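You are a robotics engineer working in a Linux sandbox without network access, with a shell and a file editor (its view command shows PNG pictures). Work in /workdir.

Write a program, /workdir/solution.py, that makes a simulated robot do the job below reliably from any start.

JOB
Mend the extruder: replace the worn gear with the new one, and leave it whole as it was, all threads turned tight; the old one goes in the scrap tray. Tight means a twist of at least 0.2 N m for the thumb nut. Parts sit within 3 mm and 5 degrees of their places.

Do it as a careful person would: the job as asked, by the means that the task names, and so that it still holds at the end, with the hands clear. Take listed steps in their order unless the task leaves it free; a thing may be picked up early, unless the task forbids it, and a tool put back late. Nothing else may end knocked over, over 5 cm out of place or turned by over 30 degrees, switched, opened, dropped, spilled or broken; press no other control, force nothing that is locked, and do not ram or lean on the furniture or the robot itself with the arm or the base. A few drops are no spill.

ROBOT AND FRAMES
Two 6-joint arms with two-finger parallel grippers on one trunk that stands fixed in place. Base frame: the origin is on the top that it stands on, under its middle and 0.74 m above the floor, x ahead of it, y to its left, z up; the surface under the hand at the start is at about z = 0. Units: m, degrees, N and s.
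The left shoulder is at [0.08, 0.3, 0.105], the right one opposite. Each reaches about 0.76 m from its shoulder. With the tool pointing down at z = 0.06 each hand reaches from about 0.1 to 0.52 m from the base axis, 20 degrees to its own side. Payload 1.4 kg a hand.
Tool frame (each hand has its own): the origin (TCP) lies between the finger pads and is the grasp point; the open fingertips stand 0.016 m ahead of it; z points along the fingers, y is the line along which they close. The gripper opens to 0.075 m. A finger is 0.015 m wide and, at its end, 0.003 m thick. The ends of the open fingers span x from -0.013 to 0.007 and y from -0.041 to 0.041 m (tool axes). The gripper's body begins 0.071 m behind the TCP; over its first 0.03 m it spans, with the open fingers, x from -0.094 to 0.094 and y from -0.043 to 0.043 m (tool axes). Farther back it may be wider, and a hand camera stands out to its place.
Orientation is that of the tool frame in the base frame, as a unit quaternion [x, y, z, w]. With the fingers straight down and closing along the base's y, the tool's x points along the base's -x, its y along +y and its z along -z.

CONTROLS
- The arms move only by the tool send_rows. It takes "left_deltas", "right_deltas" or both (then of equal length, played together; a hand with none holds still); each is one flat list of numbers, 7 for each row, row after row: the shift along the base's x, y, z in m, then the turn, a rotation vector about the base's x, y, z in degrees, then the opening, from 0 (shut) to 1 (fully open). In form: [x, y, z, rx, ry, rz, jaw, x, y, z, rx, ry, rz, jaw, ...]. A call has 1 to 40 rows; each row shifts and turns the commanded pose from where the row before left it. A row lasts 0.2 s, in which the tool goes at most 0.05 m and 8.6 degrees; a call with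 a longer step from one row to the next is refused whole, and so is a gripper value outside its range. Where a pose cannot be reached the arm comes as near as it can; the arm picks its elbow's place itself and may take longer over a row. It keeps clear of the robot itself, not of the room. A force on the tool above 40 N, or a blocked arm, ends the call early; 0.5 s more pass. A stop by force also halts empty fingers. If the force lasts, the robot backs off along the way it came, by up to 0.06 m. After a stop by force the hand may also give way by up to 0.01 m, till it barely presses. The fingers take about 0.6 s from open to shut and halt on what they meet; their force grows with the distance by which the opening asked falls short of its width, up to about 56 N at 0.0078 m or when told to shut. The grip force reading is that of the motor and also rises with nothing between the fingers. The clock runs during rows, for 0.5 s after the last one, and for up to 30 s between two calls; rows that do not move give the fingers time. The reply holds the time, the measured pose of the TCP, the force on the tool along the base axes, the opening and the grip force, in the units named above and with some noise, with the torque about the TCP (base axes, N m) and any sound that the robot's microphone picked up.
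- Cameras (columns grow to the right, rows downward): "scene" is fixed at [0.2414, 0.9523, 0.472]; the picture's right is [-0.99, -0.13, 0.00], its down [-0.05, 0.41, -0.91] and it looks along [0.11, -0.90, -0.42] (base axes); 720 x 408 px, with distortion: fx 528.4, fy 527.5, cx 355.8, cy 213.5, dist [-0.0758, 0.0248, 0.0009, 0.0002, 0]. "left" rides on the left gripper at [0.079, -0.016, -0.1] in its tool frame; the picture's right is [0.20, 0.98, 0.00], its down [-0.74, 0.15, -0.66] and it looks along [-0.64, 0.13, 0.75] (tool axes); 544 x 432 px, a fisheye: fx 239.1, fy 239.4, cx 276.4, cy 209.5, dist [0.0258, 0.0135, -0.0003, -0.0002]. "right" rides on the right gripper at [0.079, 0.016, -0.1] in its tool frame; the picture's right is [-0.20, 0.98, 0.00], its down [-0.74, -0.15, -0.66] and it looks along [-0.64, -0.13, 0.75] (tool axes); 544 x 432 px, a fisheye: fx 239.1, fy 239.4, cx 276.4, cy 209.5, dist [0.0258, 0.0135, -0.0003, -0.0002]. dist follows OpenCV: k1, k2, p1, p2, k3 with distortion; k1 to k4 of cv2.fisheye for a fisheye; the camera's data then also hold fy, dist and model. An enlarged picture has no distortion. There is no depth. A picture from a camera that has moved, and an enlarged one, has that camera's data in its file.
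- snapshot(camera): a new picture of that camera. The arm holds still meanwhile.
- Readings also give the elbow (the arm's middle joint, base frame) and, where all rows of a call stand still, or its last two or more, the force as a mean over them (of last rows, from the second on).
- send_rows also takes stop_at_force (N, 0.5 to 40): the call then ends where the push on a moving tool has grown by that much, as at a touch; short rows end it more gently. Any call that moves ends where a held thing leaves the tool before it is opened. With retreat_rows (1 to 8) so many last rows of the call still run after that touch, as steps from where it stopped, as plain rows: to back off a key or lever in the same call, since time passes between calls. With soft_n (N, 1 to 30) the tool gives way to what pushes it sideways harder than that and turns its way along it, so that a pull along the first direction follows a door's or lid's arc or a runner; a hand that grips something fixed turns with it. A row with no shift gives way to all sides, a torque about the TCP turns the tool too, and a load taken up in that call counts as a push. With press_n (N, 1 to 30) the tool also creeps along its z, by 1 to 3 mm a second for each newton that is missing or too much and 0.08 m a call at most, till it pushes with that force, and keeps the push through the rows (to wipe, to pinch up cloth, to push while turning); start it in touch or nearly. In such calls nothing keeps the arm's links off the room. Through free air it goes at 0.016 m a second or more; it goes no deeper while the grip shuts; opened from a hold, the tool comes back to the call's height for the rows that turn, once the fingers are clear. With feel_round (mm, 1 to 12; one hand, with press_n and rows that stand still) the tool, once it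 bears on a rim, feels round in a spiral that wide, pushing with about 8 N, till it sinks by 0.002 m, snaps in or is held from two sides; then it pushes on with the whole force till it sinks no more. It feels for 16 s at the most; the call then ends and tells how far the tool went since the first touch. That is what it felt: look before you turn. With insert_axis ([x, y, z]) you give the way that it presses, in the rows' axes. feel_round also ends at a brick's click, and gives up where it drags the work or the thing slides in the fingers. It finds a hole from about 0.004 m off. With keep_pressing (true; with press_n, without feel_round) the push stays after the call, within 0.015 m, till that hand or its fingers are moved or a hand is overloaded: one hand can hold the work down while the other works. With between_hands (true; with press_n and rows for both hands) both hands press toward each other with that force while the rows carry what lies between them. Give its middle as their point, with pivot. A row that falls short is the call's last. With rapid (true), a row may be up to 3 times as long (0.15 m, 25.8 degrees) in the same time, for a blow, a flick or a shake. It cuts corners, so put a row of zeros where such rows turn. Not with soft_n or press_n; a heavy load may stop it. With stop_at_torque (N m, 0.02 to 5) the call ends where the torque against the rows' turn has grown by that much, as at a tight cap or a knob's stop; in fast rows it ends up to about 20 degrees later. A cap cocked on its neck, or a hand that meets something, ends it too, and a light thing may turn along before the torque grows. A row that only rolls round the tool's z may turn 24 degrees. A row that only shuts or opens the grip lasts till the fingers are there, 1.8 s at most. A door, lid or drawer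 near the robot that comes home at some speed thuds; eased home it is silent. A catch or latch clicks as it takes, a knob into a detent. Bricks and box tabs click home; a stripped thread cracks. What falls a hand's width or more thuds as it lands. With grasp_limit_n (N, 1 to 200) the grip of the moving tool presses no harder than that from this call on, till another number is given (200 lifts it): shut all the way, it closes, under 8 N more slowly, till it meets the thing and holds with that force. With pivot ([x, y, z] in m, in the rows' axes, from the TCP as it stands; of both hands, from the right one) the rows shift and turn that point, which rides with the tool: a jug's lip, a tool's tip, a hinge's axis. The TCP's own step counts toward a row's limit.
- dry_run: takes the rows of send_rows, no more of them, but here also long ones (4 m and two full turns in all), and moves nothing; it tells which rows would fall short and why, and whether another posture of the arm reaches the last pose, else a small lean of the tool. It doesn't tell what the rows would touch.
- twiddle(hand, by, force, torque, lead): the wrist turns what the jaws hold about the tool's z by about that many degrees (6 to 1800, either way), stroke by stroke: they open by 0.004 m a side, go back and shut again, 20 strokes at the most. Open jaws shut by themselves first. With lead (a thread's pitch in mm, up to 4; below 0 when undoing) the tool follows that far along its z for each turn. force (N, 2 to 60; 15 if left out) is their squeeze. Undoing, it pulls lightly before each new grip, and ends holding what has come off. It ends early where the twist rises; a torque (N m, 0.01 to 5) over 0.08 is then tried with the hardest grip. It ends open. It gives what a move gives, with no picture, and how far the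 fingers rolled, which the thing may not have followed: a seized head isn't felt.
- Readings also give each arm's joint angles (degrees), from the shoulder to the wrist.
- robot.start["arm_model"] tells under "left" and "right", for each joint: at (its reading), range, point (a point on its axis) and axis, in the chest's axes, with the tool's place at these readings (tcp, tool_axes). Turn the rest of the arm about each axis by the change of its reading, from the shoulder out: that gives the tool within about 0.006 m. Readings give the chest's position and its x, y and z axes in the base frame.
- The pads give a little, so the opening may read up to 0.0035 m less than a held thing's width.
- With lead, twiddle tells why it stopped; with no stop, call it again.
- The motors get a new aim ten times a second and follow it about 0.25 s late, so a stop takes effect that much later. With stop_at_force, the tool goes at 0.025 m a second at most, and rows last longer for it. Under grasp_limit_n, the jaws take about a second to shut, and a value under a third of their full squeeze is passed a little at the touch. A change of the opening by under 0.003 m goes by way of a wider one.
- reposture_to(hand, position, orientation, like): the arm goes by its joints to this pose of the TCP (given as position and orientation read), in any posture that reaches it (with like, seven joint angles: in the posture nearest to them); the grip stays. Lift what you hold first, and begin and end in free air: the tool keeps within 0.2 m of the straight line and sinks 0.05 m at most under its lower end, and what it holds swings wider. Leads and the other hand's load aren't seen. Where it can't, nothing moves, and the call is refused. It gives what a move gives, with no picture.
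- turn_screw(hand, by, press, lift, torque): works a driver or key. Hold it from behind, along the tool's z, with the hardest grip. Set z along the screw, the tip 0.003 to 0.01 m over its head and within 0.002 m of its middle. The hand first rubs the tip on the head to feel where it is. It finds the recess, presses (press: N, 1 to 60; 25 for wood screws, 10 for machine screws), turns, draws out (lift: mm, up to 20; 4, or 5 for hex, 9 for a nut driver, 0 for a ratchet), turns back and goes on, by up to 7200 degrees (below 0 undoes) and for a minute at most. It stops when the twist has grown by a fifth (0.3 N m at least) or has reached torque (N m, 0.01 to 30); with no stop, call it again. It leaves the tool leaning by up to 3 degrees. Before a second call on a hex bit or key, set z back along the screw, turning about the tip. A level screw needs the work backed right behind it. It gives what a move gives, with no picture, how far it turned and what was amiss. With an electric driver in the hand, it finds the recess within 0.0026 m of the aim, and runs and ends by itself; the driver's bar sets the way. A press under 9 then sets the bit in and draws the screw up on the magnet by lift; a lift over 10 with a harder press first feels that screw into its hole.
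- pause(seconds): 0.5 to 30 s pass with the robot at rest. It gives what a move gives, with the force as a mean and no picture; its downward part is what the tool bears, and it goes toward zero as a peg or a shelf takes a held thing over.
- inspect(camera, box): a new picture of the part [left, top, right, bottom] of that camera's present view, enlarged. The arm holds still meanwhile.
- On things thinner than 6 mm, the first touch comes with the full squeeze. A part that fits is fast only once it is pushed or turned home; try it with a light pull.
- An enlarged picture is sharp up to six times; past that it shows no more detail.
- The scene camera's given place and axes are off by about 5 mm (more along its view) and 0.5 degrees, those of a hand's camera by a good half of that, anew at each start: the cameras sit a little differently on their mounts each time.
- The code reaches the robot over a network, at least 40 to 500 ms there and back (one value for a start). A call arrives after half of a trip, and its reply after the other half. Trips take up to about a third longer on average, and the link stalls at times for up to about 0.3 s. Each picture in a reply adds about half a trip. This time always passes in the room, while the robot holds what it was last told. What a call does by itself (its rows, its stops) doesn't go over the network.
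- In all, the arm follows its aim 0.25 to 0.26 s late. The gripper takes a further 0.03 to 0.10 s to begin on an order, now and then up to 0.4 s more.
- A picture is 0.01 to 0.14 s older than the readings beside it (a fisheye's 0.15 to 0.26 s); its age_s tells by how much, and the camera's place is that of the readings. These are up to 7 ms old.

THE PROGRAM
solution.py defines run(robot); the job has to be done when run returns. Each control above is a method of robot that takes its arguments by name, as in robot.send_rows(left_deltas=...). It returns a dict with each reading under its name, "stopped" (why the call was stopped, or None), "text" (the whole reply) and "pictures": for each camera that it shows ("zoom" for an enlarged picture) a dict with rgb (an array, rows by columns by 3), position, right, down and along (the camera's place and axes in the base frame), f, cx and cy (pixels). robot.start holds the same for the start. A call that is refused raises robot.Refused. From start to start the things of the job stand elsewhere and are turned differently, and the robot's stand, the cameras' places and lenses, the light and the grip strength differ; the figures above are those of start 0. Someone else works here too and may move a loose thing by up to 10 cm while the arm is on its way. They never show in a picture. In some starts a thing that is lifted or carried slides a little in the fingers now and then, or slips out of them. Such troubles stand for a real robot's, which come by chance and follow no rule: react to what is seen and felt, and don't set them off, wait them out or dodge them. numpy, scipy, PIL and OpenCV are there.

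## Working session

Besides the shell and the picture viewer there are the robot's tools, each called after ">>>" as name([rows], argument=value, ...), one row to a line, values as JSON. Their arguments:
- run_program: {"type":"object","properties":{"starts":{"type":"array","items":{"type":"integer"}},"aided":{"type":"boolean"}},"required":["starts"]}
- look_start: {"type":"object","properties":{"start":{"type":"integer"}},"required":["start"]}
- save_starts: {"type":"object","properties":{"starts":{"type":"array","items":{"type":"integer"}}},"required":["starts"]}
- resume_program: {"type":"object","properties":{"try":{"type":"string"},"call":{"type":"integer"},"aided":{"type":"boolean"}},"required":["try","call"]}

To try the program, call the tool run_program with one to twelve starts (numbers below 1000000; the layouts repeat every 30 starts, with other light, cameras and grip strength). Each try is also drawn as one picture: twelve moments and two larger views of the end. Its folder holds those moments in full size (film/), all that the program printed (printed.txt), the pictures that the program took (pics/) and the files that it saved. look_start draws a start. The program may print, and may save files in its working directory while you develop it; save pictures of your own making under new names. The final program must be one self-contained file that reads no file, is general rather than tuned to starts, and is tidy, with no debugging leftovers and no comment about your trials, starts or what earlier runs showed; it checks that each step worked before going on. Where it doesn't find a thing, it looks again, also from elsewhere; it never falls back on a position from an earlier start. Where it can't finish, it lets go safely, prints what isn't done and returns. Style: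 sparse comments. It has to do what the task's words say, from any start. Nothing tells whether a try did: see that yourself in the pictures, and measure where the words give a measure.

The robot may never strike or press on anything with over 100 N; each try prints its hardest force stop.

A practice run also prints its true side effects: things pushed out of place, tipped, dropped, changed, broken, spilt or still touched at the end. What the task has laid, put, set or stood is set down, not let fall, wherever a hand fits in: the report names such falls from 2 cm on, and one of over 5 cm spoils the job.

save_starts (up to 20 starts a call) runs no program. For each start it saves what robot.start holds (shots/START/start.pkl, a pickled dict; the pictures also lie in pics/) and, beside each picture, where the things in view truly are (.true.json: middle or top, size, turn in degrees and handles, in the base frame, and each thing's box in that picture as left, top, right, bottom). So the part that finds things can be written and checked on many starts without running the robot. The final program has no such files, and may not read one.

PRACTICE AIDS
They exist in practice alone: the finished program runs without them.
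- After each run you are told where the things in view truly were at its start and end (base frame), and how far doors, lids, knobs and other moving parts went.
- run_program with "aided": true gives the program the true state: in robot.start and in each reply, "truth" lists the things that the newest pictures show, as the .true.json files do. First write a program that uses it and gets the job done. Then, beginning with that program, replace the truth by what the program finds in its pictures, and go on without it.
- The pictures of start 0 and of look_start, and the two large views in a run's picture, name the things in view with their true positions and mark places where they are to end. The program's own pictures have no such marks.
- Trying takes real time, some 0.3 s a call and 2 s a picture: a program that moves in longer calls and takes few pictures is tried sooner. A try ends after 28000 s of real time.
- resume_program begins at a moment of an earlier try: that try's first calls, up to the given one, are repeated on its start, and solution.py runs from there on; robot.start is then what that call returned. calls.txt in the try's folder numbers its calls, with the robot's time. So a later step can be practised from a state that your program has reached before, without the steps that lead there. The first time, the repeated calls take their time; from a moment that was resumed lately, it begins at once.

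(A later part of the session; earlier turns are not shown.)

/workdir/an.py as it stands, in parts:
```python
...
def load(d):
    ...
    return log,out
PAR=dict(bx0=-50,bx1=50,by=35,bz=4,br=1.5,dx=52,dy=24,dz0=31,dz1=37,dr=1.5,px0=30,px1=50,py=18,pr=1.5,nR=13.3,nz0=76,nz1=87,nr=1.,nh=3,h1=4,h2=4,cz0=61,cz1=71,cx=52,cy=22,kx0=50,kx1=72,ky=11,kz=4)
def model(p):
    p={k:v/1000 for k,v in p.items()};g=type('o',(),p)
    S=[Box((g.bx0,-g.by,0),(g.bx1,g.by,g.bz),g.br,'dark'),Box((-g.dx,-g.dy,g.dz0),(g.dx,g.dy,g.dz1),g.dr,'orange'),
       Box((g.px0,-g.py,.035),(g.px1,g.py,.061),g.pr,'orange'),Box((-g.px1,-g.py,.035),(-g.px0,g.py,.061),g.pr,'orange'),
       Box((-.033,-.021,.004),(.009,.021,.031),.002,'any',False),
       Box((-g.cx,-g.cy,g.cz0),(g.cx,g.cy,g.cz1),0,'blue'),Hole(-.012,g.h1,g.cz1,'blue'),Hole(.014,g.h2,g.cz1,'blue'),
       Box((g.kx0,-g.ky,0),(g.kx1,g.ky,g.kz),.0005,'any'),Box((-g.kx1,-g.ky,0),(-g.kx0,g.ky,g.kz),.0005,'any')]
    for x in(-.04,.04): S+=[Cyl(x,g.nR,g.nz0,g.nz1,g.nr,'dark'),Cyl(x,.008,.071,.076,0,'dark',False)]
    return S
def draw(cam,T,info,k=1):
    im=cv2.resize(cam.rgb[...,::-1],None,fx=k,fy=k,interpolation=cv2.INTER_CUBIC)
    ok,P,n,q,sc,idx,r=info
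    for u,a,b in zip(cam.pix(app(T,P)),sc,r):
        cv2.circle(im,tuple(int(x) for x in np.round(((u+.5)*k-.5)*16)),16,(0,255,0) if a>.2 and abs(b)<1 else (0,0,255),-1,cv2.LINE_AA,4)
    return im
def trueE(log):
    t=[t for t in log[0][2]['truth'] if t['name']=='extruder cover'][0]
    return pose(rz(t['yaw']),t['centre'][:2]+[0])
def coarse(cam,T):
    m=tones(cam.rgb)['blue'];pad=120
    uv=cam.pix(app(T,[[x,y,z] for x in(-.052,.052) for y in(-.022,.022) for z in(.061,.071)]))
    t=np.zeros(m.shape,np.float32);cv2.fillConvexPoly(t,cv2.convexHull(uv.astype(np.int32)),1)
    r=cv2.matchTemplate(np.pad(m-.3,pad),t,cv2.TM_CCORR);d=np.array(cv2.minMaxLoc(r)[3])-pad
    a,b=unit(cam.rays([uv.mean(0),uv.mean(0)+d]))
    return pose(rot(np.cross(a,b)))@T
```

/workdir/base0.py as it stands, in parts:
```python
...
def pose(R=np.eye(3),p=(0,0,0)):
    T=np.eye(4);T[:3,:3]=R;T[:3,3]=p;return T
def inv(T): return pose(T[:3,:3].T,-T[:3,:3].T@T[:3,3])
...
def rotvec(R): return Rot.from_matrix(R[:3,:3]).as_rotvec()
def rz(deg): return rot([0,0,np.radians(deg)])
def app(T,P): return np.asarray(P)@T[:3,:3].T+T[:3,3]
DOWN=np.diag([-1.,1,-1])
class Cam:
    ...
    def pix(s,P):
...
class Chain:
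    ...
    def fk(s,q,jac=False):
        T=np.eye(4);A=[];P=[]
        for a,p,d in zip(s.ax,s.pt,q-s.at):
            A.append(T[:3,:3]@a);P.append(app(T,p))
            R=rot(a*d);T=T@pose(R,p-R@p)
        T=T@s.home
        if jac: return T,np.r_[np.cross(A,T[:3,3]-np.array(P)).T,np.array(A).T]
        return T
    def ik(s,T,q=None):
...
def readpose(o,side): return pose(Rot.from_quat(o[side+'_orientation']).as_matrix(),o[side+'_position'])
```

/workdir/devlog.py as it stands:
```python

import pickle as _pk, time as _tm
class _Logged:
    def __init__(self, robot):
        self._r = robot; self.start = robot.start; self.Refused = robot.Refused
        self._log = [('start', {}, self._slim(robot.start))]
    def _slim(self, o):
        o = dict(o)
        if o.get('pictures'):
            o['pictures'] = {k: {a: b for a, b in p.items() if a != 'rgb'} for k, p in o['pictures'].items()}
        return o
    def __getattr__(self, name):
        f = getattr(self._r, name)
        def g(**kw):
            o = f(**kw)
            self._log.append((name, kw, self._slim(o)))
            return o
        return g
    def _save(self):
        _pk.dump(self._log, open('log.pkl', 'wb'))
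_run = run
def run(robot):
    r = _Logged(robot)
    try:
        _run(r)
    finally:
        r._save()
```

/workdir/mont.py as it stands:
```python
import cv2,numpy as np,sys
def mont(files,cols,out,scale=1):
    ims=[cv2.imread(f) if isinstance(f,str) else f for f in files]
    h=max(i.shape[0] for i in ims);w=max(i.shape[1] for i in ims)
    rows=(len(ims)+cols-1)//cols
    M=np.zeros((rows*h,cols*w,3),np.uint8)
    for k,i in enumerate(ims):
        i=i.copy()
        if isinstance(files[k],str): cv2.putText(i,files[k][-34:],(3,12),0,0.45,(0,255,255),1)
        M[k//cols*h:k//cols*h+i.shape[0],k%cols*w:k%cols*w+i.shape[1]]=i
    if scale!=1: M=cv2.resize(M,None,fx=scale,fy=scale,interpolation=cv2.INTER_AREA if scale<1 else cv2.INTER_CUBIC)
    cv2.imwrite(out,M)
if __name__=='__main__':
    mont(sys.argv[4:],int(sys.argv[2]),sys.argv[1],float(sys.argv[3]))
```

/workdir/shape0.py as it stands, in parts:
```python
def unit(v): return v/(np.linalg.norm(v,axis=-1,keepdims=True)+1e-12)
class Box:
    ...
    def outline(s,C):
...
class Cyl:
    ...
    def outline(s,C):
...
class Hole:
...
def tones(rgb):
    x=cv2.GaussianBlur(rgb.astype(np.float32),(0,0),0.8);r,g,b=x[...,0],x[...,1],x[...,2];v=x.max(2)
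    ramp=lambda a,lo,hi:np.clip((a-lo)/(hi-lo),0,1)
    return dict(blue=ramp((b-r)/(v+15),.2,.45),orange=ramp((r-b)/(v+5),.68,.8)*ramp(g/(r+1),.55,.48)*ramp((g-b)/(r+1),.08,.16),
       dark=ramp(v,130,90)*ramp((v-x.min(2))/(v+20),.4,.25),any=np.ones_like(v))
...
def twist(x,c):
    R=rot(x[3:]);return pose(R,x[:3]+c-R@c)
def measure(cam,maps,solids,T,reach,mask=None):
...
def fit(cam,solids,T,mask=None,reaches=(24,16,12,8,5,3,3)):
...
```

View /workdir/v/a.jpg

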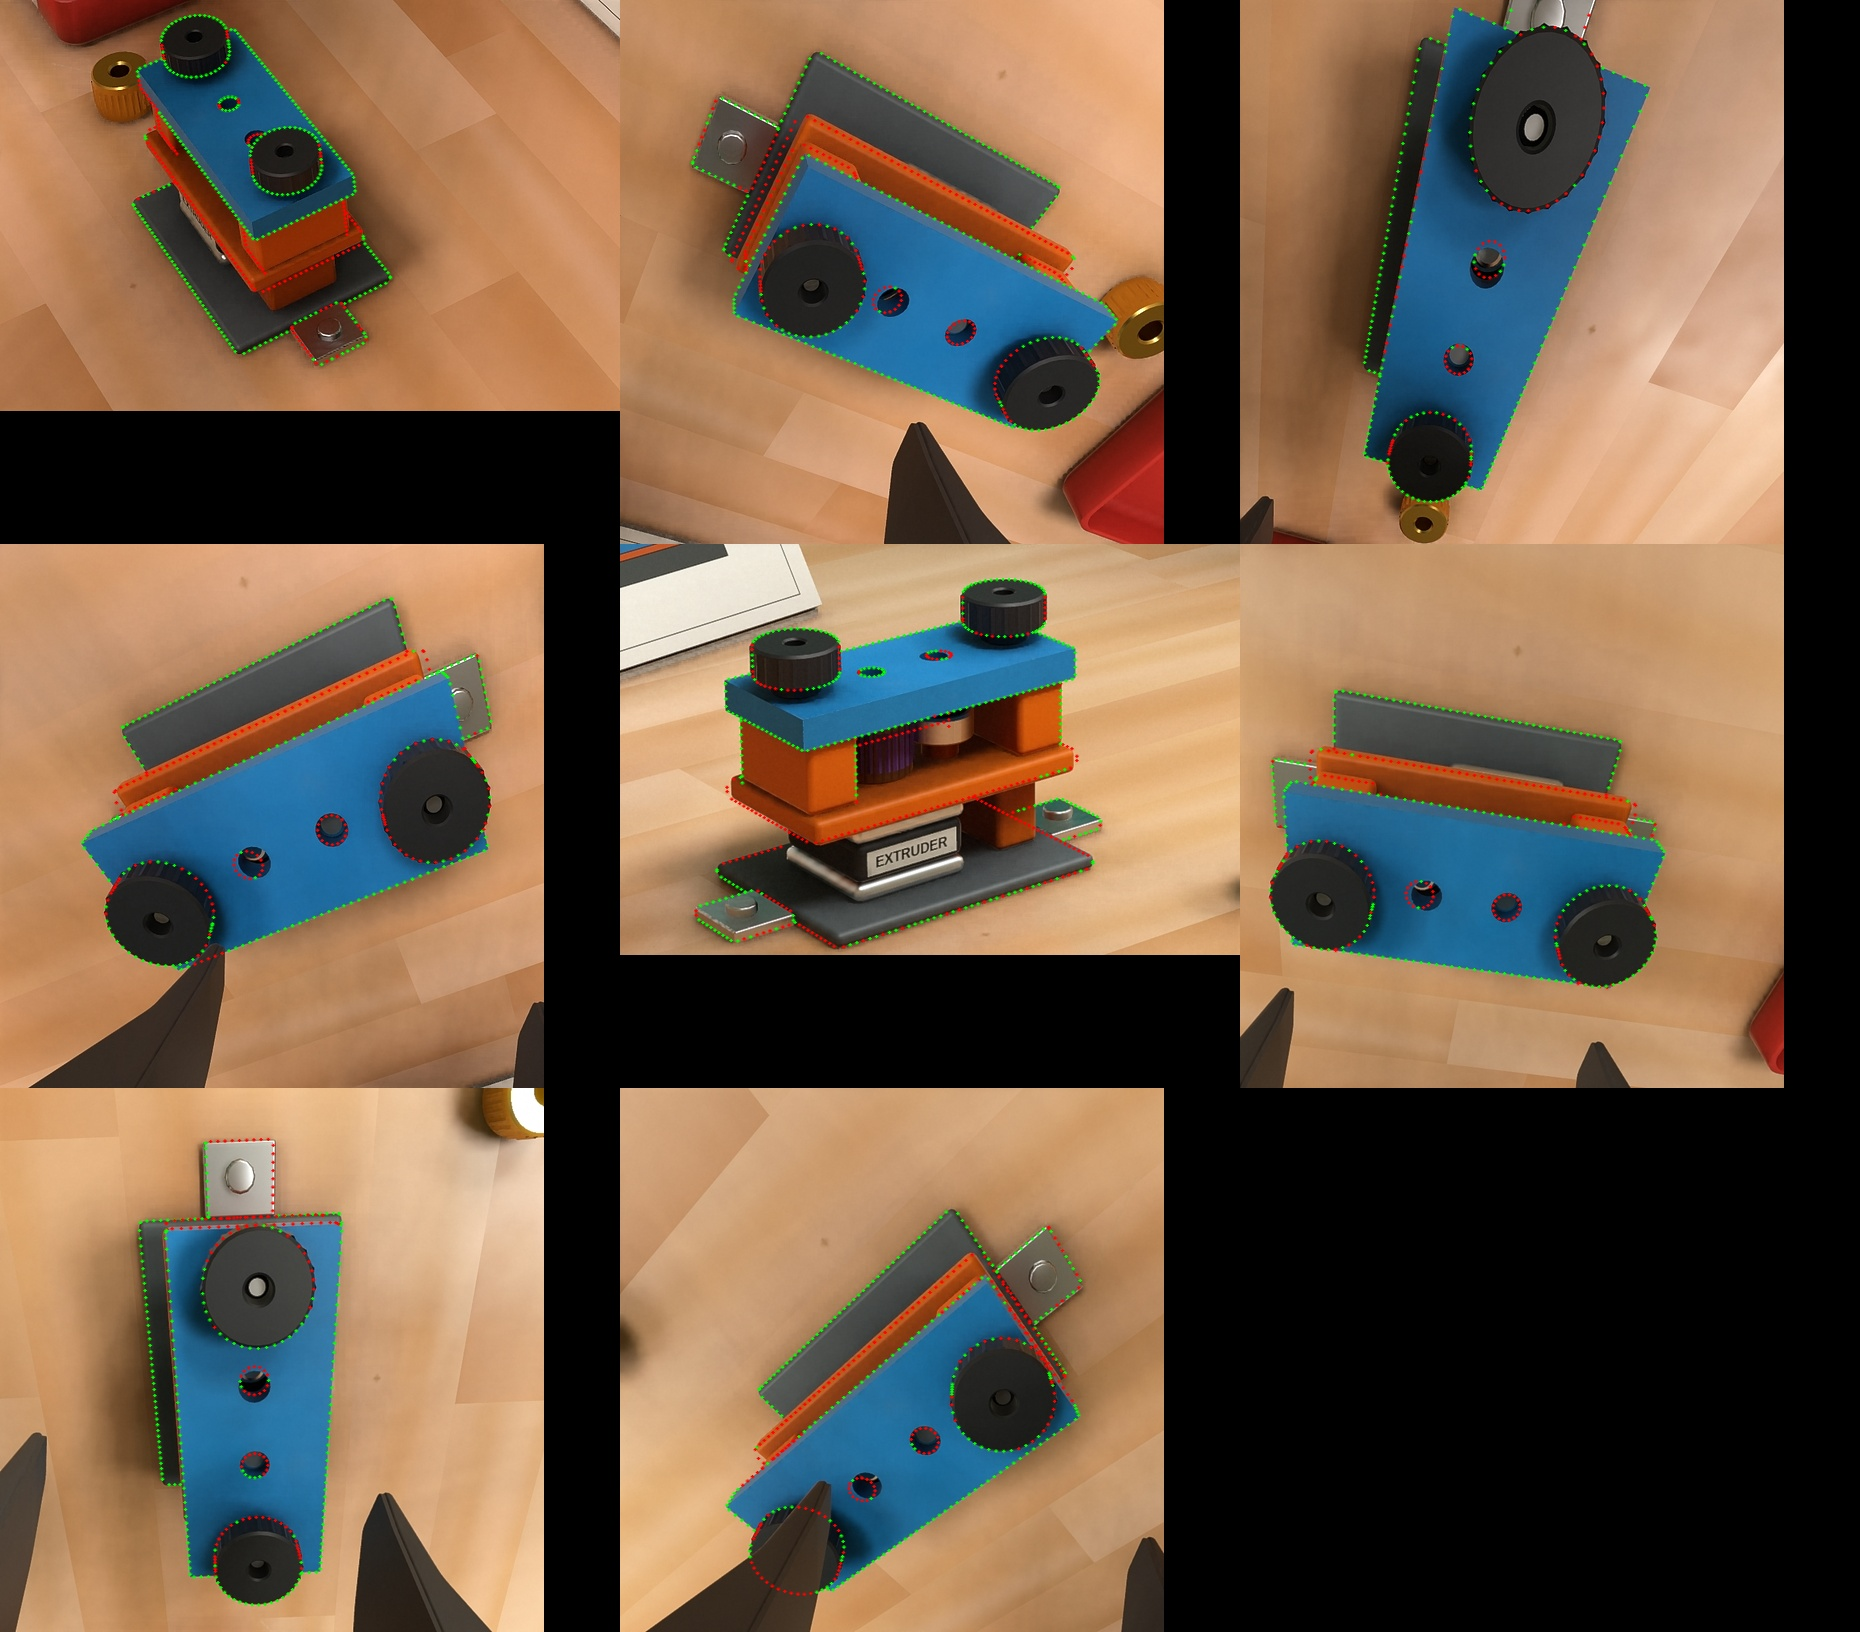

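```bash
cd /workdir; python3 - <<'E'
s=open('an.py').read()
s=s.replace("Hole(-.012,g.h1,g.cz1,'blue'),Hole(.014,g.h2,g.cz1,'blue')","Hole(-g.hx,g.h1,g.cz1,'blue'),Hole(g.hx2,g.h2,g.cz1,'blue'),Box((g.lx0,-g.ly,0.002),(g.lx1,g.ly,.033),.0015,'orange')")
s=s.replace("PAR=dict(","PAR=dict(hx=12,hx2=12,lx0=26,lx1=42,ly=20,").replace("dx=52,dy=24","dx=51,dy=25")
s+='''
def bundle(items,model,par,free,reaches=(6,4,3,3),quiet=False):
    par=dict(par)
    for reach in reaches:
        H=np.eye(len(free))*2.;b=np.zeros(len(free));S=model(par);Ss=[];rs=[]
        for k in free:
            S2=model({**par,k:par[k]+.01})
            for a,c in zip(S,S2): c.n=a.n
            Ss.append(S2)
        for it in items:
            cam=it['cam'];T,(ok,P,n,q,sc,idx,r)=fit(cam,S,it['T'],it.get('mask'),(reach,));it['T']=T;it['info']=(ok,P,n,q,sc,idx,r)
            C=inv(T)[:3,3]
            pts=lambda S:np.concatenate([s.outline(C)[0] for s in S])[ok]
            res=lambda T,P:((cam.pix(app(T,P))-q)*n).sum(1)
            P=pts(S);r=res(T,P)
            A=np.stack([(res(T@twist(e*1e-5,P.mean(0)),P)-r)/1e-5 for e in np.eye(6)],1)
            B=np.stack([(res(T,pts(S2))-r)/.01 for S2 in Ss],1)
            w=np.sqrt(sc/(1+(r/(reach*.35))**2)**2)*(np.abs(B).max(1)<50)
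            A*=w[:,None];B*=w[:,None];B-=A@np.linalg.lstsq(A,B,rcond=None)[0]
            H+=B.T@B;b+=B.T@(w*r);rs.append(r[sc>.3])
        d=-np.linalg.solve(H,b)
        for k,x in zip(free,d): par[k]+=x
        if not quiet: print(np.median(np.abs(np.concatenate(rs))))
    print({k:round(float(par[k]),2) for k in free})
    return par
'''
open('an.py','w').write(s)
E
cat > t2.py <<'E'
from an import *
items=[]
for d in ['runs/005_start3','runs/005_start17','runs/005_start22']:
    log,pics=load(d);E=trueE(log);S=model(PAR)
    for name,cam,o,f in pics[:1]+pics[5:]:
        T,info=fit(cam,S,coarse(cam,inv(cam.T)@E));items.append(dict(cam=cam,T=T,d=d,o=o,name=name,E=E,start=log[0][2]))
for f,E in [('runs/003_start13/pics/002_zoom',pose(rz(-135),[.283,.071,0])),('runs/003_start25/pics/002_zoom',pose(rz(180),[.35,.05,0]))]:
    p=json.load(open(f+'.json'));p['rgb']=cv2.imread(f+'.png')[...,::-1].copy();cam=Cam(p)
    items.append(dict(cam=cam,T=fit(cam,S,coarse(cam,inv(cam.T)@E))[0],name='scene',d=''))
par=bundle(items,model,PAR,[k for k in PAR if k not in('cx','cz1','nh')],(8,6,4,3,3,2))
pickle.dump((par,items),open('items.pkl','wb'))
E
time python3 t2.py
cat > t3.py <<'E'
from an import *
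from scipy.optimize import least_squares
par,items=pickle.load(open('items.pkl','rb'))
for d in ['runs/005_start3','runs/005_start17','runs/005_start22']:
    its=[i for i in items if i['d']==d and i['name']!='scene'];side=its[0]['name'];st=its[0]['start']
    ch=Chain(st,side);M=inv(readpose(st,side))@Cam(st['pictures'][side]).T
    print(d,M[:3,3]*1000)
    for i in its:
        i['F']=i['cam'].T@inv(M);i['G']=i['E']@inv(i['T'])@inv(M)
        i['q']=ch.ik(i['F'],np.radians(np.array(i['o'][side+'_joint angles'])[J]))
        if d.endswith('t3'): print(np.degrees(i['q']).round(),(i['G']-i['F'])[:3,3]*1000,np.degrees(rotvec(i['G']@inv(i['F']))),(np.abs(i['info'][-1])<1).mean().round(2))
    def resid(x,mode):
        out=[]
        for i in its:
            z=np.zeros(3);G=twist(x[12:18]*mode[0],i['E'][:3,3])@ch.fk(i['q']+x[:6]*mode[1])@twist(x[6:12]*mode[2],z)
            out.append(np.r_[(G-i['G'])[:3,3]*1000,np.degrees(rotvec(G@inv(i['G'])))*2])
        return np.r_[np.ravel(out),x*3]
    for mode in [(1,0,1),(np.array([0,0,0,0,0,0]),1,np.array([1,1,1,0,0,0])),(0,1,1),(1,1,1)]:
        s=least_squares(resid,np.zeros(18),args=(mode,),loss='soft_l1');x=s.x
        print(s.fun[:-18].reshape(-1,6).std(0),'q',np.degrees(x[:6]),'tool',x[6:9]*1000,np.degrees(x[9:12]),'base',x[12:15]*1000,np.degrees(x[15:]))
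E
python3 t3.py
```

```text
0.38437292238369003
0.20740095328332683
0.15394648617833173
0.13100437033634488
0.1249201706878349
0.11301637639757087
{'hx': 11.98, 'hx2': 12.01, 'lx0': 26.15, 'lx1': 40.75, 'ly': 19.91, 'bx0': -50.03, 'bx1': 49.98, 'by': 35.0, 'bz': 5.13, 'br': 2.17, 'dx': 50.07, 'dy': 25.09, 'dz0': 29.84, 'dz1': 38.18, 'dr': 2.55, 'px0': 29.02, 'px1': 51.08, 'py': 20.15, 'pr': 6.17, 'nR': 13.81, 'nz0': 75.71, 'nz1': 87.12, 'nr': 2.22, 'h1': 4.47, 'h2': 4.46, 'cz0': 60.94, 'cy': 22.02, 'kx0': 50.68, 'kx1': 71.58, 'ky': 11.03, 'kz': 4.64}
runs/005_start3 [  78.47  -16.49 -101.41]
[37. 22. 72. 86. 91.  8.] [  4.71 -10.76  -3.74] [-1.16 -3.6  -3.49] 0.9
[27. 22. 75. 80. 88. 19.] [ 5.6  -5.65 -2.92] [-0.56 -4.03 -3.4 ] 0.93
[21. 26. 66. 84. 92. 32.] [ 4.02 -1.98 -2.47] [-0.21 -3.87 -3.4 ] 0.94
[19.  9. 91. 77. 86. 51.] [ 1.55 -0.48 -3.75] [-0.34 -4.36 -3.53] 0.91
[15. 18. 80. 79. 92. 67.] [-0.68  2.01 -2.18] [-0.31 -4.25 -3.43] 0.9
[19. 19. 81. 84. 83. 90.] [-3.96  0.71 -4.27] [-0.91 -4.93 -3.38] 0.92
[26. 20. 79. 77. 93. 88.] [-2.94 -1.96 -0.86] [-0.73 -4.19 -3.46] 0.88
[23. 26. 72. 83. 91. 70.] [-1.17 -1.49 -3.27] [-0.95 -4.25 -3.62] 0.86
[24.  7. 96. 71. 90. 56.] [ 2.22 -0.39 -1.65] [-0.42 -4.18 -3.15] 0.97
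[18. 20. 79. 85. 89. 34.] [ 3.58 -0.25 -4.7 ] [-0.55 -4.04 -3.44] 0.93
[26. 27. 66. 80. 88. 28.] [ 4.86 -3.8  -1.85] [-0.33 -4.1  -3.26] 0.87
[19. 18. 82. 72. 86.  6.] [ 6.99 -3.56 -0.71] [ 0.17 -4.22 -3.22] 0.93
[28. 30. 61. 86. 80. -0.] [ 6.01 -8.42 -4.19] [-0.64 -4.39 -3.39] 0.94
[ 29.  17.  87.  80.  89. -15.] [ 7.15 -9.72 -4.7 ] [-0.91 -3.8  -3.33] 0.88
[ 35.  18.  81.  76.  85. -23.] [  5.4  -13.87  -1.62] [-0.83 -4.15 -3.31] 0.92
[ 32.  24.  74.  81.  92. -42.] [  4.27 -16.08  -1.76] [-0.58 -3.73 -3.5 ] 0.94
[ 40.  23.  75.  76. 101. -49.] [  1.41 -18.67  -0.08] [-0.6  -3.31 -3.27] 0.96
[ 38.   6.  97.  73.  92. -65.] [  0.51 -20.02   0.1 ] [-0.87 -3.9  -3.42] 0.93
[ 33.   2. 103.  72.  88. -85.] [ -0.06 -18.76   1.25] [-0.66 -4.35 -3.3 ] 0.9
[ 31.   5.  94.  76.  92. -87.] [ -0.66 -18.96   1.81] [-0.44 -4.14 -3.35] 0.91
[ 28.  18.  80.  80.  89. -71.] [  2.15 -16.35  -0.93] [-0.36 -4.06 -3.38] 0.92
[ 39.  10.  90.  76.  99. -40.] [  2.91 -17.49  -0.47] [-0.72 -3.38 -3.29] 0.92
[ 33.  26.  68.  83.  89. -25.] [  4.97 -14.32  -2.01] [-0.64 -3.93 -3.49] 0.96
[ 28.  17.  80.  83.  82. -11.] [  6.11 -10.37  -4.37] [-0.76 -4.29 -3.6 ] 0.95
[0.79 1.29 2.42 0.53 0.48 0.22] q [0. 0. 0. 0. 0. 0.] tool [-8.17  5.18 -2.36] [ 0.09 -0.16  2.95] base [  6.57 -11.19  -5.09] [-0.69 -3.79 -0.45]
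[0.82 1.85 1.93 0.72 0.47 0.19] q [ 2.25 -3.04  3.6  -4.26  1.33 -1.27] tool [-7.19  4.22  3.53] [0. 0. 0.] base [0. 0. 0.] [0. 0. 0.]
[0.83 1.88 1.98 0.44 0.35 0.18] q [ 2.32 -3.19  3.78 -4.45  1.47 -0.61] tool [-7.22  4.6   3.58] [0.24 0.23 0.6 ] base [0. 0. 0.] [0. 0. 0.]
[0.29 0.45 0.25 0.21 0.18 0.18] q [ 0.22  0.3  -0.61 -3.56  0.96 -1.62] tool [-6.    3.99  0.15] [0.21 0.34 1.61] base [-16.81  -2.59  -2.69] [ 0.14 -0.32 -0.03]
runs/005_start17 [  78.33  -16.45 -101.78]
[0.38 0.48 0.81 0.42 0.25 0.17] q [0. 0. 0. 0. 0. 0.] tool [ 0.67  3.35 -6.27] [-0.06  0.23  2.81] base [-0.07  3.29 -9.15] [ 0.79  0.38 -0.02]
[0.38 0.47 0.9  0.34 0.31 0.17] q [-0.17  0.69  1.33 -1.06  0.22 -3.01] tool [ 0.76  0.98 -6.49] [0. 0. 0.] base [0. 0. 0.] [0. 0. 0.]
[0.38 0.47 0.84 0.34 0.25 0.17] q [-0.23  0.63  1.39 -1.13  0.1  -1.53] tool [ 0.73  2.17 -6.45] [-0.18  0.12  1.53] base [0. 0. 0.] [0. 0. 0.]
[0.26 0.31 0.13 0.21 0.22 0.15] q [-0.15  0.66  0.96 -0.02 -0.86 -1.52] tool [ 0.44  2.54 -6.82] [-0.23  0.03  1.51] base [ 6.69  0.89 -2.56] [ 0.3  -1.15  0.06]
runs/005_start22 [ 78.73  16.64 -99.76]
[0.72 0.76 1.39 0.44 0.23 0.21] q [0. 0. 0. 0. 0. 0.] tool [ 2.7   0.17 -5.98] [ 0.42 -0.17  0.82] base [ 3.1   4.89 -3.96] [ 0.31 -2.4   0.21]
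[0.62 1.18 1.23 0.35 0.31 0.23] q [ 1.73 -1.55  2.08 -2.42  1.83  2.27] tool [ 3.29 -0.91 -2.89] [0. 0. 0.] base [0. 0. 0.] [0. 0. 0.]
[0.61 1.17 1.19 0.26 0.2  0.23] q [ 1.65 -1.53  2.03 -2.38  1.67  1.1 ] tool [ 3.29  0.   -2.82] [ 0.28 -0.05  1.1 ] base [0. 0. 0.] [0. 0. 0.]
[0.43 0.36 0.2  0.17 0.17 0.2 ] q [ 0.26  0.31 -0.03 -2.18  0.98  0.51] tool [ 3.56 -0.06 -3.89] [0.29 0.02 0.51] base [-8.53 -2.35  0.28] [-0.37 -0.59  0.18]
real	3m32.614s
user	4m18.824s
sys	0m0.987s
```

```bash
cd /workdir
cat > ex3.py <<'E'
def run(robot):
    o=robot.start;side='left'
    sc=Cam(o['pictures']['scene'])
    def move(G,jaw):
        nonlocal o
        F=readpose(o,side);d=G[:3,3]-F[:3,3];rv=np.degrees(rotvec(G[:3,:3]@F[:3,:3].T))
        n=int(max(np.linalg.norm(d)/0.025,np.linalg.norm(rv)/7))+1
        o=robot.send_rows(**{side+'_deltas':[float(x) for x in list(d/n)+list(rv/n)+[jaw]]*n+[0,0,0,0,0,0,jaw]*5})
        print(o[side+'_grip_width'])
    for yaw,j in ((0,1),(75,1),(75,0.3),(-100,0.6),(-50,0)):
        G=pose(rz(yaw)@DOWN,[.36,.36,.1]);move(G,j)
        uv=sc.pix(app(inv(sc.T),app(G,[0,0,-.025])))
        robot.inspect(camera='scene',box=[int(v) for v in np.r_[uv-[90,55],uv+[90,55]]])
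        robot.inspect(camera=side,box=[190,130,360,260])
    robot.inspect(camera=side,box=[250,150,300,200])
E
cat base0.py ex3.py devlog.py > solution.py
```

```text
(no output)
```

>>> run_program(starts=[13], aided=true)

```text
start 13: the program ran to its end; ended at 21 s after 16 calls; force stops 0; side effects: none; picture: runs/006_start13/film.png
truly, at the start (base frame, m): idler bearing middle [0.273, 0.061, 0.049], turned -135.0 degrees; new gear middle [0.274, 0.17, 0.011], turned -16.0 degrees; extruder cover middle [0.283, 0.071, 0.066], turned -135.0 degrees; thumb nut middle [0.311, 0.099, 0.079], turned -135.0 degrees; thumb nut middle [0.255, 0.042, 0.079], turned -135.0 degrees; worn gear middle [0.291, 0.079, 0.049], turned -135.0 degrees; scrap tray top [0.46, 0.205, 0.004], turned -135.0 degrees; scrap tray middle [0.46, 0.205, 0.015], turned -135.0 degrees; leaflet middle [0.491, -0.155, 0.133], turned -117.0 degrees; filament reel middle [0.219, -0.502, 0.033], turned -135.0 degrees
truly, at the end (base frame, m): idler bearing middle [0.273, 0.061, 0.049], turned -135.0 degrees; new gear middle [0.274, 0.17, 0.011], turned -16.0 degrees; extruder cover middle [0.283, 0.071, 0.066], turned -135.0 degrees; thumb nut middle [0.311, 0.099, 0.079], turned -135.0 degrees; thumb nut middle [0.255, 0.042, 0.079], turned -135.0 degrees; worn gear middle [0.291, 0.079, 0.049], turned -135.0 degrees; scrap tray top [0.46, 0.205, 0.004], turned -135.0 degrees; scrap tray middle [0.46, 0.205, 0.015], turned -135.0 degrees; leaflet middle [0.491, -0.155, 0.133], turned -117.0 degrees; filament reel middle [0.219, -0.502, 0.033], turned -135.0 degrees
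0.075
0.075
0.023
0.0449
0.0
```

```bash
cd /workdir; d=runs/006_start13; python3 - <<'E'
from an import *
log,pics=load('runs/006_start13')
mont([c.rgb[:,88:632,::-1] if n=='scene' else c.rgb[...,::-1] for n,c,o,f in pics],4,'v/a.jpg',.85)
for n,c,o,f in pics:
    if n=='left': M=inv(readpose(o,n))@c.T;print(M[:3,3]*1000,np.degrees(rotvec(M)))
E
```

```text
[  78.4   -16.43 -101.54] [-34.32 -27.9   74.69]
[  78.84  -16.64 -101.43] [-34.35 -27.89  74.57]
[  78.67  -16.67 -101.53] [-34.32 -27.84  74.62]
[  78.36  -15.89 -101.35] [-34.35 -27.95  74.65]
[  78.09  -16.26 -101.45] [-34.26 -27.91  74.57]
[  78.09  -16.26 -101.45] [-34.26 -27.91  74.57]
```

View /workdir/v/a.jpg

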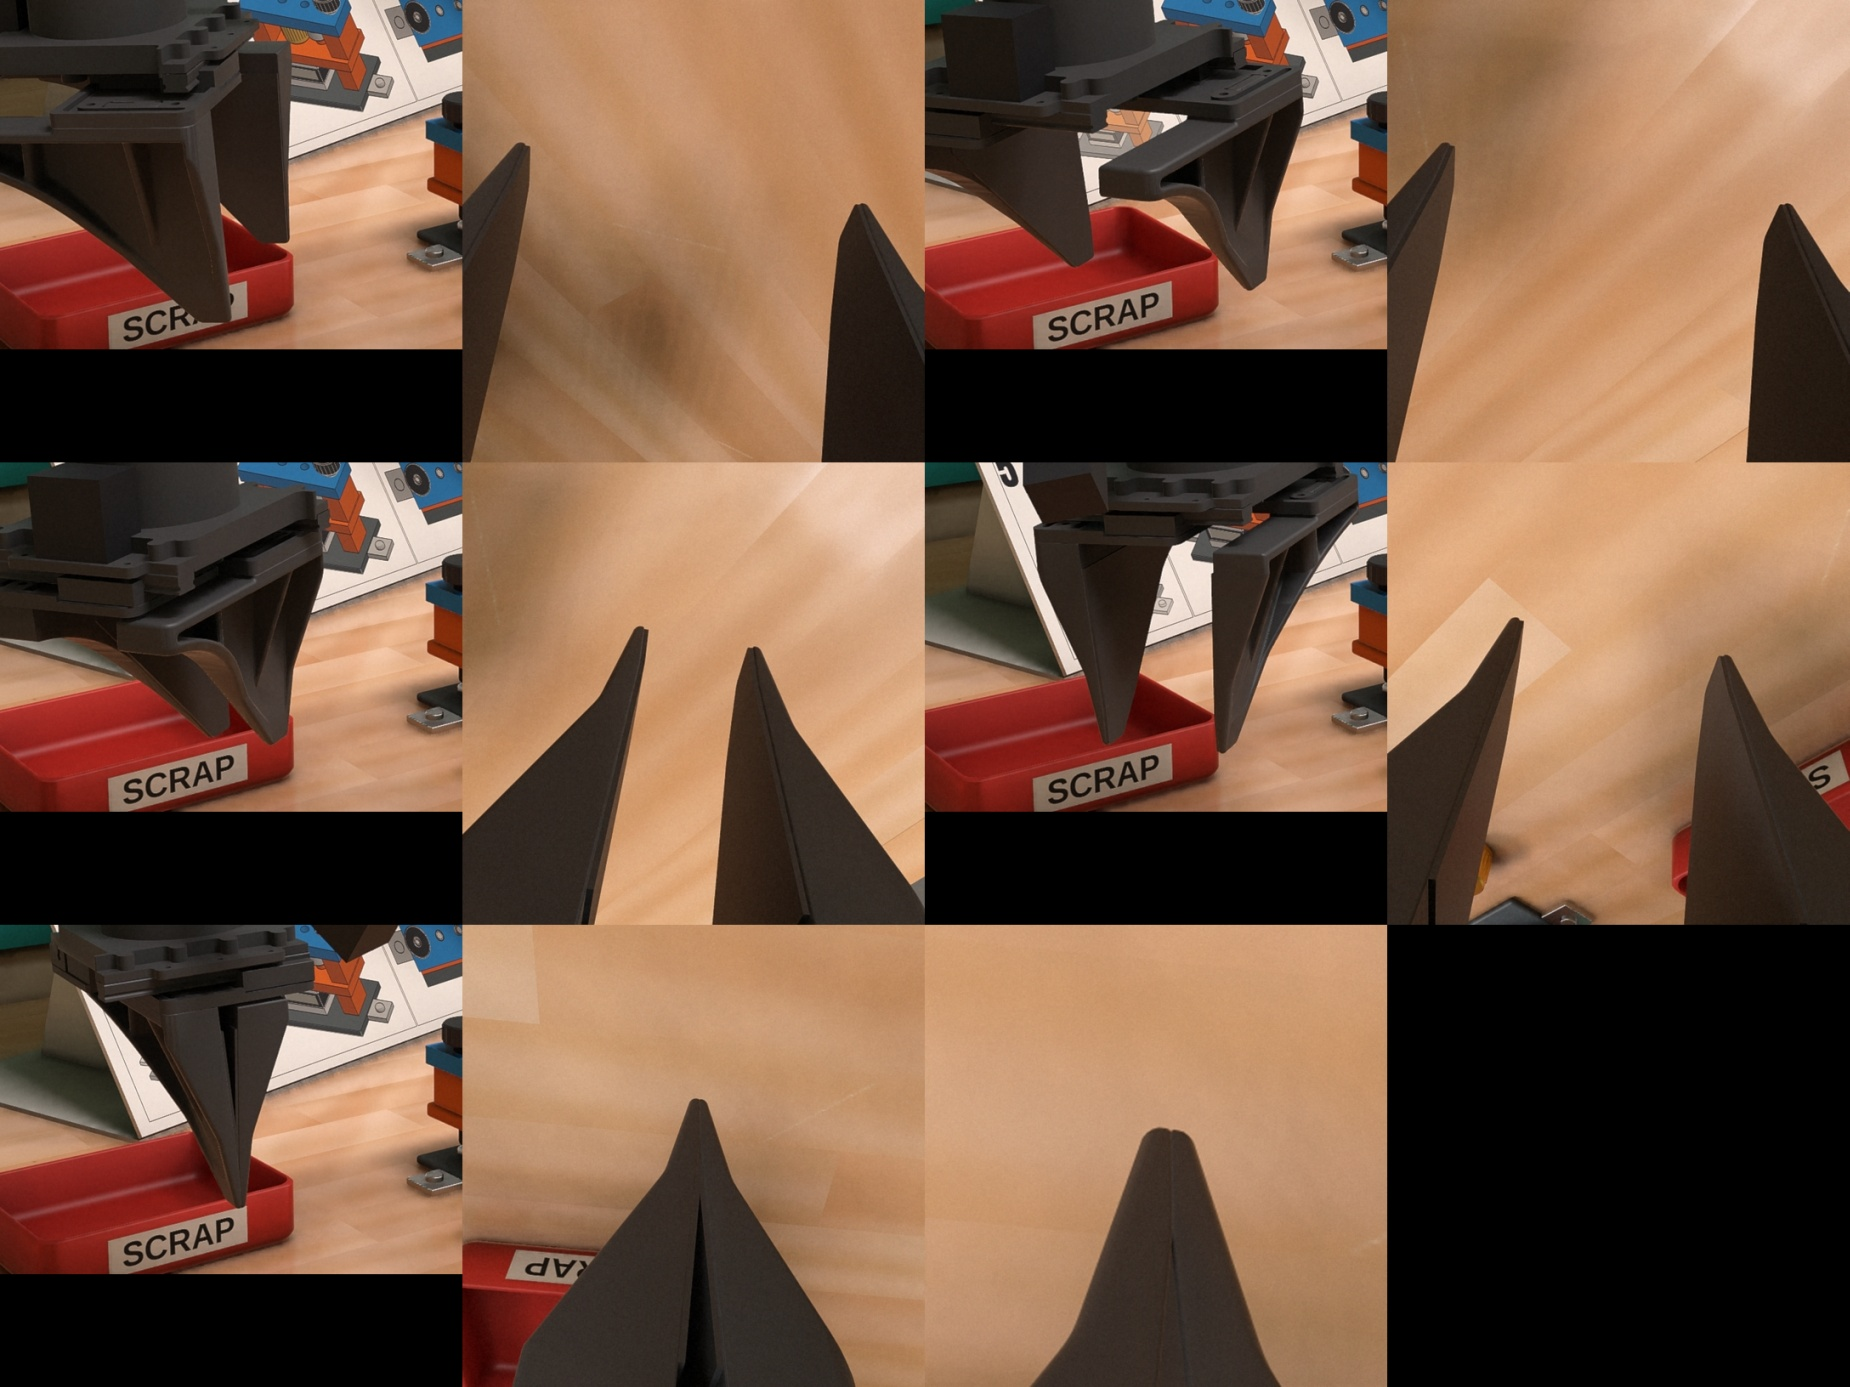

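```bash
cd /workdir; export OMP_NUM_THREADS=1 OPENBLAS_NUM_THREADS=1; cat >> shape0.py <<'E'
class Line:
    def __init__(s,a,b,o,tone):
        s.a,s.b,s.o,s.tone,s.edge=np.array(a),np.array(b),np.array(o,float),tone,True;s.n=max(3,int(np.linalg.norm(s.b-s.a)/.001))
    def outline(s,C):
        n=s.n;return s.a+((np.arange(n)+.5)/n)[:,None]*(s.b-s.a),np.tile(unit(s.b-s.a),(n,1)),np.tile(s.o,(n,1)),np.ones(n,bool)
    span=Hole.span
E
cat > t4.py <<'E'
from an import *
FP=dict(tx=5,ax=5,ay=1.8,az=15,bx=6.5,by=5.3,bz=0,cx=10,cy=18,dx=-4,dy=0,ex=-32,ey=1,ty=0)
def fmodel(p,w):
    g=type('o',(),{k:v/1000 for k,v in p.items()});S=[]
    for s in(-1,1):
        P=lambda x,y,z:(x,s*(w/2+y),z)
        S+=[Line(P(g.ax,g.ay,g.az),P(g.bx,g.by,g.bz),(0,s,0),'dark'),Line(P(g.bx,g.by,g.bz),P(g.cx,g.cy,-.022),(0,s,0),'dark'),Line(P(g.tx,.0001,.016),P(g.tx,.0012,.016),(1,0,1),'dark')]
        S[-1].n=6
        if w>.04: S+=[Line(P(g.tx-.001,g.ty,.016),P(g.dx,g.dy,.016),(0,-s,0),'dark'),Line(P(g.dx,g.dy,.016),P(g.ex,g.ey,-.012),(0,-s,0),'dark')]
    return S
from scipy.optimize import least_squares
items=[]
for k,d in enumerate(['runs/005_start3','runs/005_start17','runs/005_start22','runs/006_start13']):
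    log,pics=load(d)
    hp=[p for p in pics if p[0]!='scene'];side=hp[0][0];ch=Chain(log[0][2],side)
    Ms=[inv(readpose(o,n))@c.T for n,c,o,f in hp];M2=[inv(ch.fk(np.radians(np.array(o[n+'_joint angles'])[J])))@c.T for n,c,o,f in hp]
    print(side,np.mean(Ms,0)[:3,3]*1000,np.std(Ms,0)[:3,3]*1000,np.mean(M2,0)[:3,3]*1000,np.std(M2,0)[:3,3]*1000,np.std(np.array(M2)-Ms,0)[:3,3]*1000)
    for n,c,o,f in hp[:4 if k<3 else 5]: items.append(dict(cam=c,k=k,w=o[n+'_grip_width'],T=inv(pose(Ms[0][:3,:3],np.mean(Ms,0)[:3,3])),maps=tones(c.rgb)))
keys=list(FP);x=np.r_[[FP[k] for k in keys],np.zeros(24)];x0=x.copy();n0=len(keys)
TT=lambda it,x:it['T']@twist(x[n0+6*it['k']:][:6]/1000,np.zeros(3))
for reach in(30,20,12,8,5,3,3):
    for it in items:
        it['S']=fmodel(dict(zip(keys,x)),it['w']);it['m']=measure(it['cam'],it['maps'],it['S'],TT(it,x),reach)
    def res(x):
        out=[]
        for it in items:
            S=fmodel(dict(zip(keys,x)),it['w'])
            for a,b in zip(S,it['S']):a.n=b.n
            ok,P,n,q,sc,idx=it['m'];P=np.concatenate([s.outline(0)[0] for s in S])[ok]
            r=((it['cam'].pix(app(TT(it,x),P))-q)*n).sum(1);it['info']=(ok,P,n,q,sc,idx,r);out.append(r*np.sqrt(sc))
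        return np.r_[np.concatenate(out),(x-x0)*np.r_[[.3]*n0,[.3,.3,.3,1,1,1]*4]]
    x=least_squares(res,x,loss='cauchy',f_scale=reach/5,max_nfev=8).x
print(dict(zip(keys,x.round(2).tolist())));print(x[n0:].reshape(-1,6))
mont([draw(it['cam'],TT(it,x),it['info']) for it in items[::3]],4,'v/a.jpg',.8)
par=dict(zip(keys,x))
for side in('left','right'):
    X=[]
    for s in range(30):
        st=pickle.load(open(f'shots/{s}/start.pkl','rb'));c=Cam(st['pictures'][side]);T=inv(c.T)@readpose(st,side);S=fmodel(par,.075);mp=tones(c.rgb);t=np.zeros(3)
        for reach in(12,8,5,3,2):
            ok,P,n,q,sc,idx=measure(c,mp,S,T@pose(p=t/1000),reach)
            t=least_squares(lambda t:((c.pix(app(T,P+t/1000))-q)*n).sum(1)*np.sqrt(sc),t,loss='cauchy',f_scale=reach/5).x
        X.append(t)
    print(side,np.mean(X,0),np.std(X,0),np.abs(X).max(0))
E
time python3 t4.py
```

```text
left [  78.58  -16.15 -101.47] [0.32 0.26 0.14] [  78.54  -16.16 -101.27] [0.34 0.31 0.24] [0.2  0.18 0.23]
left [  78.39  -16.17 -101.88] [0.29 0.33 0.18] [  78.38  -16.22 -101.85] [0.3  0.28 0.22] [0.19 0.21 0.21]
right [ 78.6   16.35 -99.89] [0.18 0.22 0.16] [ 78.46  16.35 -99.94] [0.21 0.28 0.18] [0.18 0.2  0.19]
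left [  78.41  -16.36 -101.46] [0.28 0.27 0.06] [  78.54  -16.51 -101.18] [0.49 0.24 0.17] [0.23 0.2  0.11]
{'tx': 5.13, 'ax': 7.17, 'ay': 1.43, 'az': 14.97, 'bx': 7.4, 'by': 6.28, 'bz': -12.99, 'cx': 8.47, 'cy': 9.23, 'dx': -10.11, 'dy': 1.25, 'ex': -25.52, 'ey': -0.53, 'ty': -0.24}
[[ 6.16 -3.08 -4.86 -6.62 -0.1  -0.18]
 [ 0.22 -1.68 -1.45  0.03  0.08 -0.18]
 [-2.98  1.11  0.8   0.02  0.    5.87]
 [ 1.87 -1.73 -0.16 -0.17  0.05 -1.27]]
left [ 1.02 -0.76 -2.81] [2.68 1.48 2.79] [6.06 3.61 8.14]
right [ 0.94 -0.2   0.21] [2.85 1.65 2.92] [7.85 3.92 7.54]
real	0m37.354s
user	0m35.766s
sys	0m1.513s
```

View /workdir/v/a.jpg

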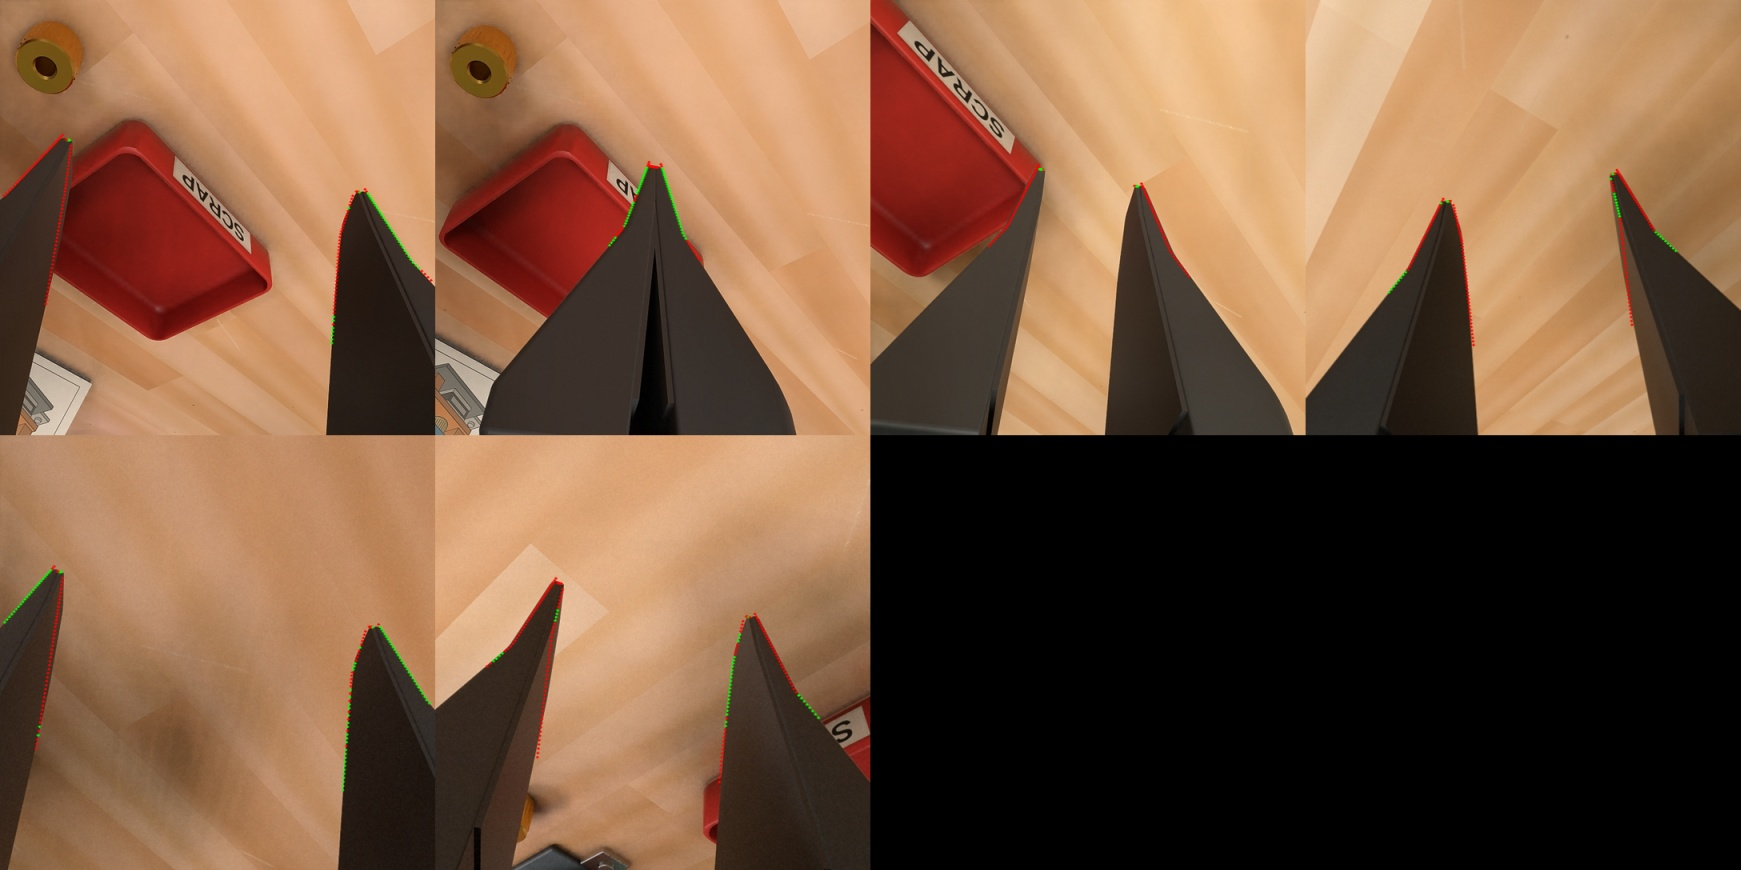

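```bash
cd /workdir; export OMP_NUM_THREADS=1 OPENBLAS_NUM_THREADS=1; python3 - <<'E'
s=open('t4.py').read()
s=s.replace("    x=least_squares(res,x,loss='cauchy',f_scale=reach/5,max_nfev=8).x","""    for _ in range(3):
        r=res(x);Jm=np.stack([(res(x+e*1e-3)-r)/1e-3 for e in np.eye(len(x))],1);w=1/(1+(r/(reach/3))**2);w[-len(x):]=1
        x=x-np.linalg.solve(Jm.T@(Jm*w[:,None])+np.eye(len(x))*reach/10,Jm.T@(w*r))
    print(np.median(np.abs(res(x))))""").replace("(30,20,12,8,5,3,3)","(30,20,20,12,12,8,8,5,3,3,3)").replace("ax=5,ay=1.8,az=15","ax=5,ay=2,az=14").replace("P(g.ax,g.ay,g.az)","P(g.ax,g.ay,.014)")
open('t4.py','w').write(s)
E
time python3 t4.py
```

```text
left [  78.58  -16.15 -101.47] [0.32 0.26 0.14] [  78.54  -16.16 -101.27] [0.34 0.31 0.24] [0.2  0.18 0.23]
left [  78.39  -16.17 -101.88] [0.29 0.33 0.18] [  78.38  -16.22 -101.85] [0.3  0.28 0.22] [0.19 0.21 0.21]
right [ 78.6   16.35 -99.89] [0.18 0.22 0.16] [ 78.46  16.35 -99.94] [0.21 0.28 0.18] [0.18 0.2  0.19]
left [  78.41  -16.36 -101.46] [0.28 0.27 0.06] [  78.54  -16.51 -101.18] [0.49 0.24 0.17] [0.23 0.2  0.11]
1.7385986272698464
1.0059882757255383
1.0949210181602465
0.855052771318254
0.8510064752518245
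0.7101432669559564
0.6805342432255361
0.561772046234021
0.4179852807843273
0.4127361675415202
0.3886116481330444
{'tx': 6.49, 'ax': 8.13, 'ay': 1.73, 'az': 14.0, 'bx': 8.26, 'by': 6.31, 'bz': -12.12, 'cx': 9.03, 'cy': 9.76, 'dx': -14.41, 'dy': 2.37, 'ex': -25.3, 'ey': -0.34, 'ty': -0.58}
[[ 5.34 -3.13 -5.57 -0.87  0.03  0.53]
 [-0.75 -1.64 -1.98  0.37  0.02 -0.31]
 [-3.82  1.    0.07 -0.18 -0.11  0.88]
 [ 0.93 -1.69 -0.72  0.13  0.08 -0.01]]
left [ 0.05 -0.75 -3.36] [2.7  1.48 2.8 ] [6.78 3.62 8.74]
right [-0.02 -0.2  -0.4 ] [2.86 1.65 2.96] [6.88 3.9  6.99]
real	0m24.454s
user	0m24.029s
sys	0m0.436s
```

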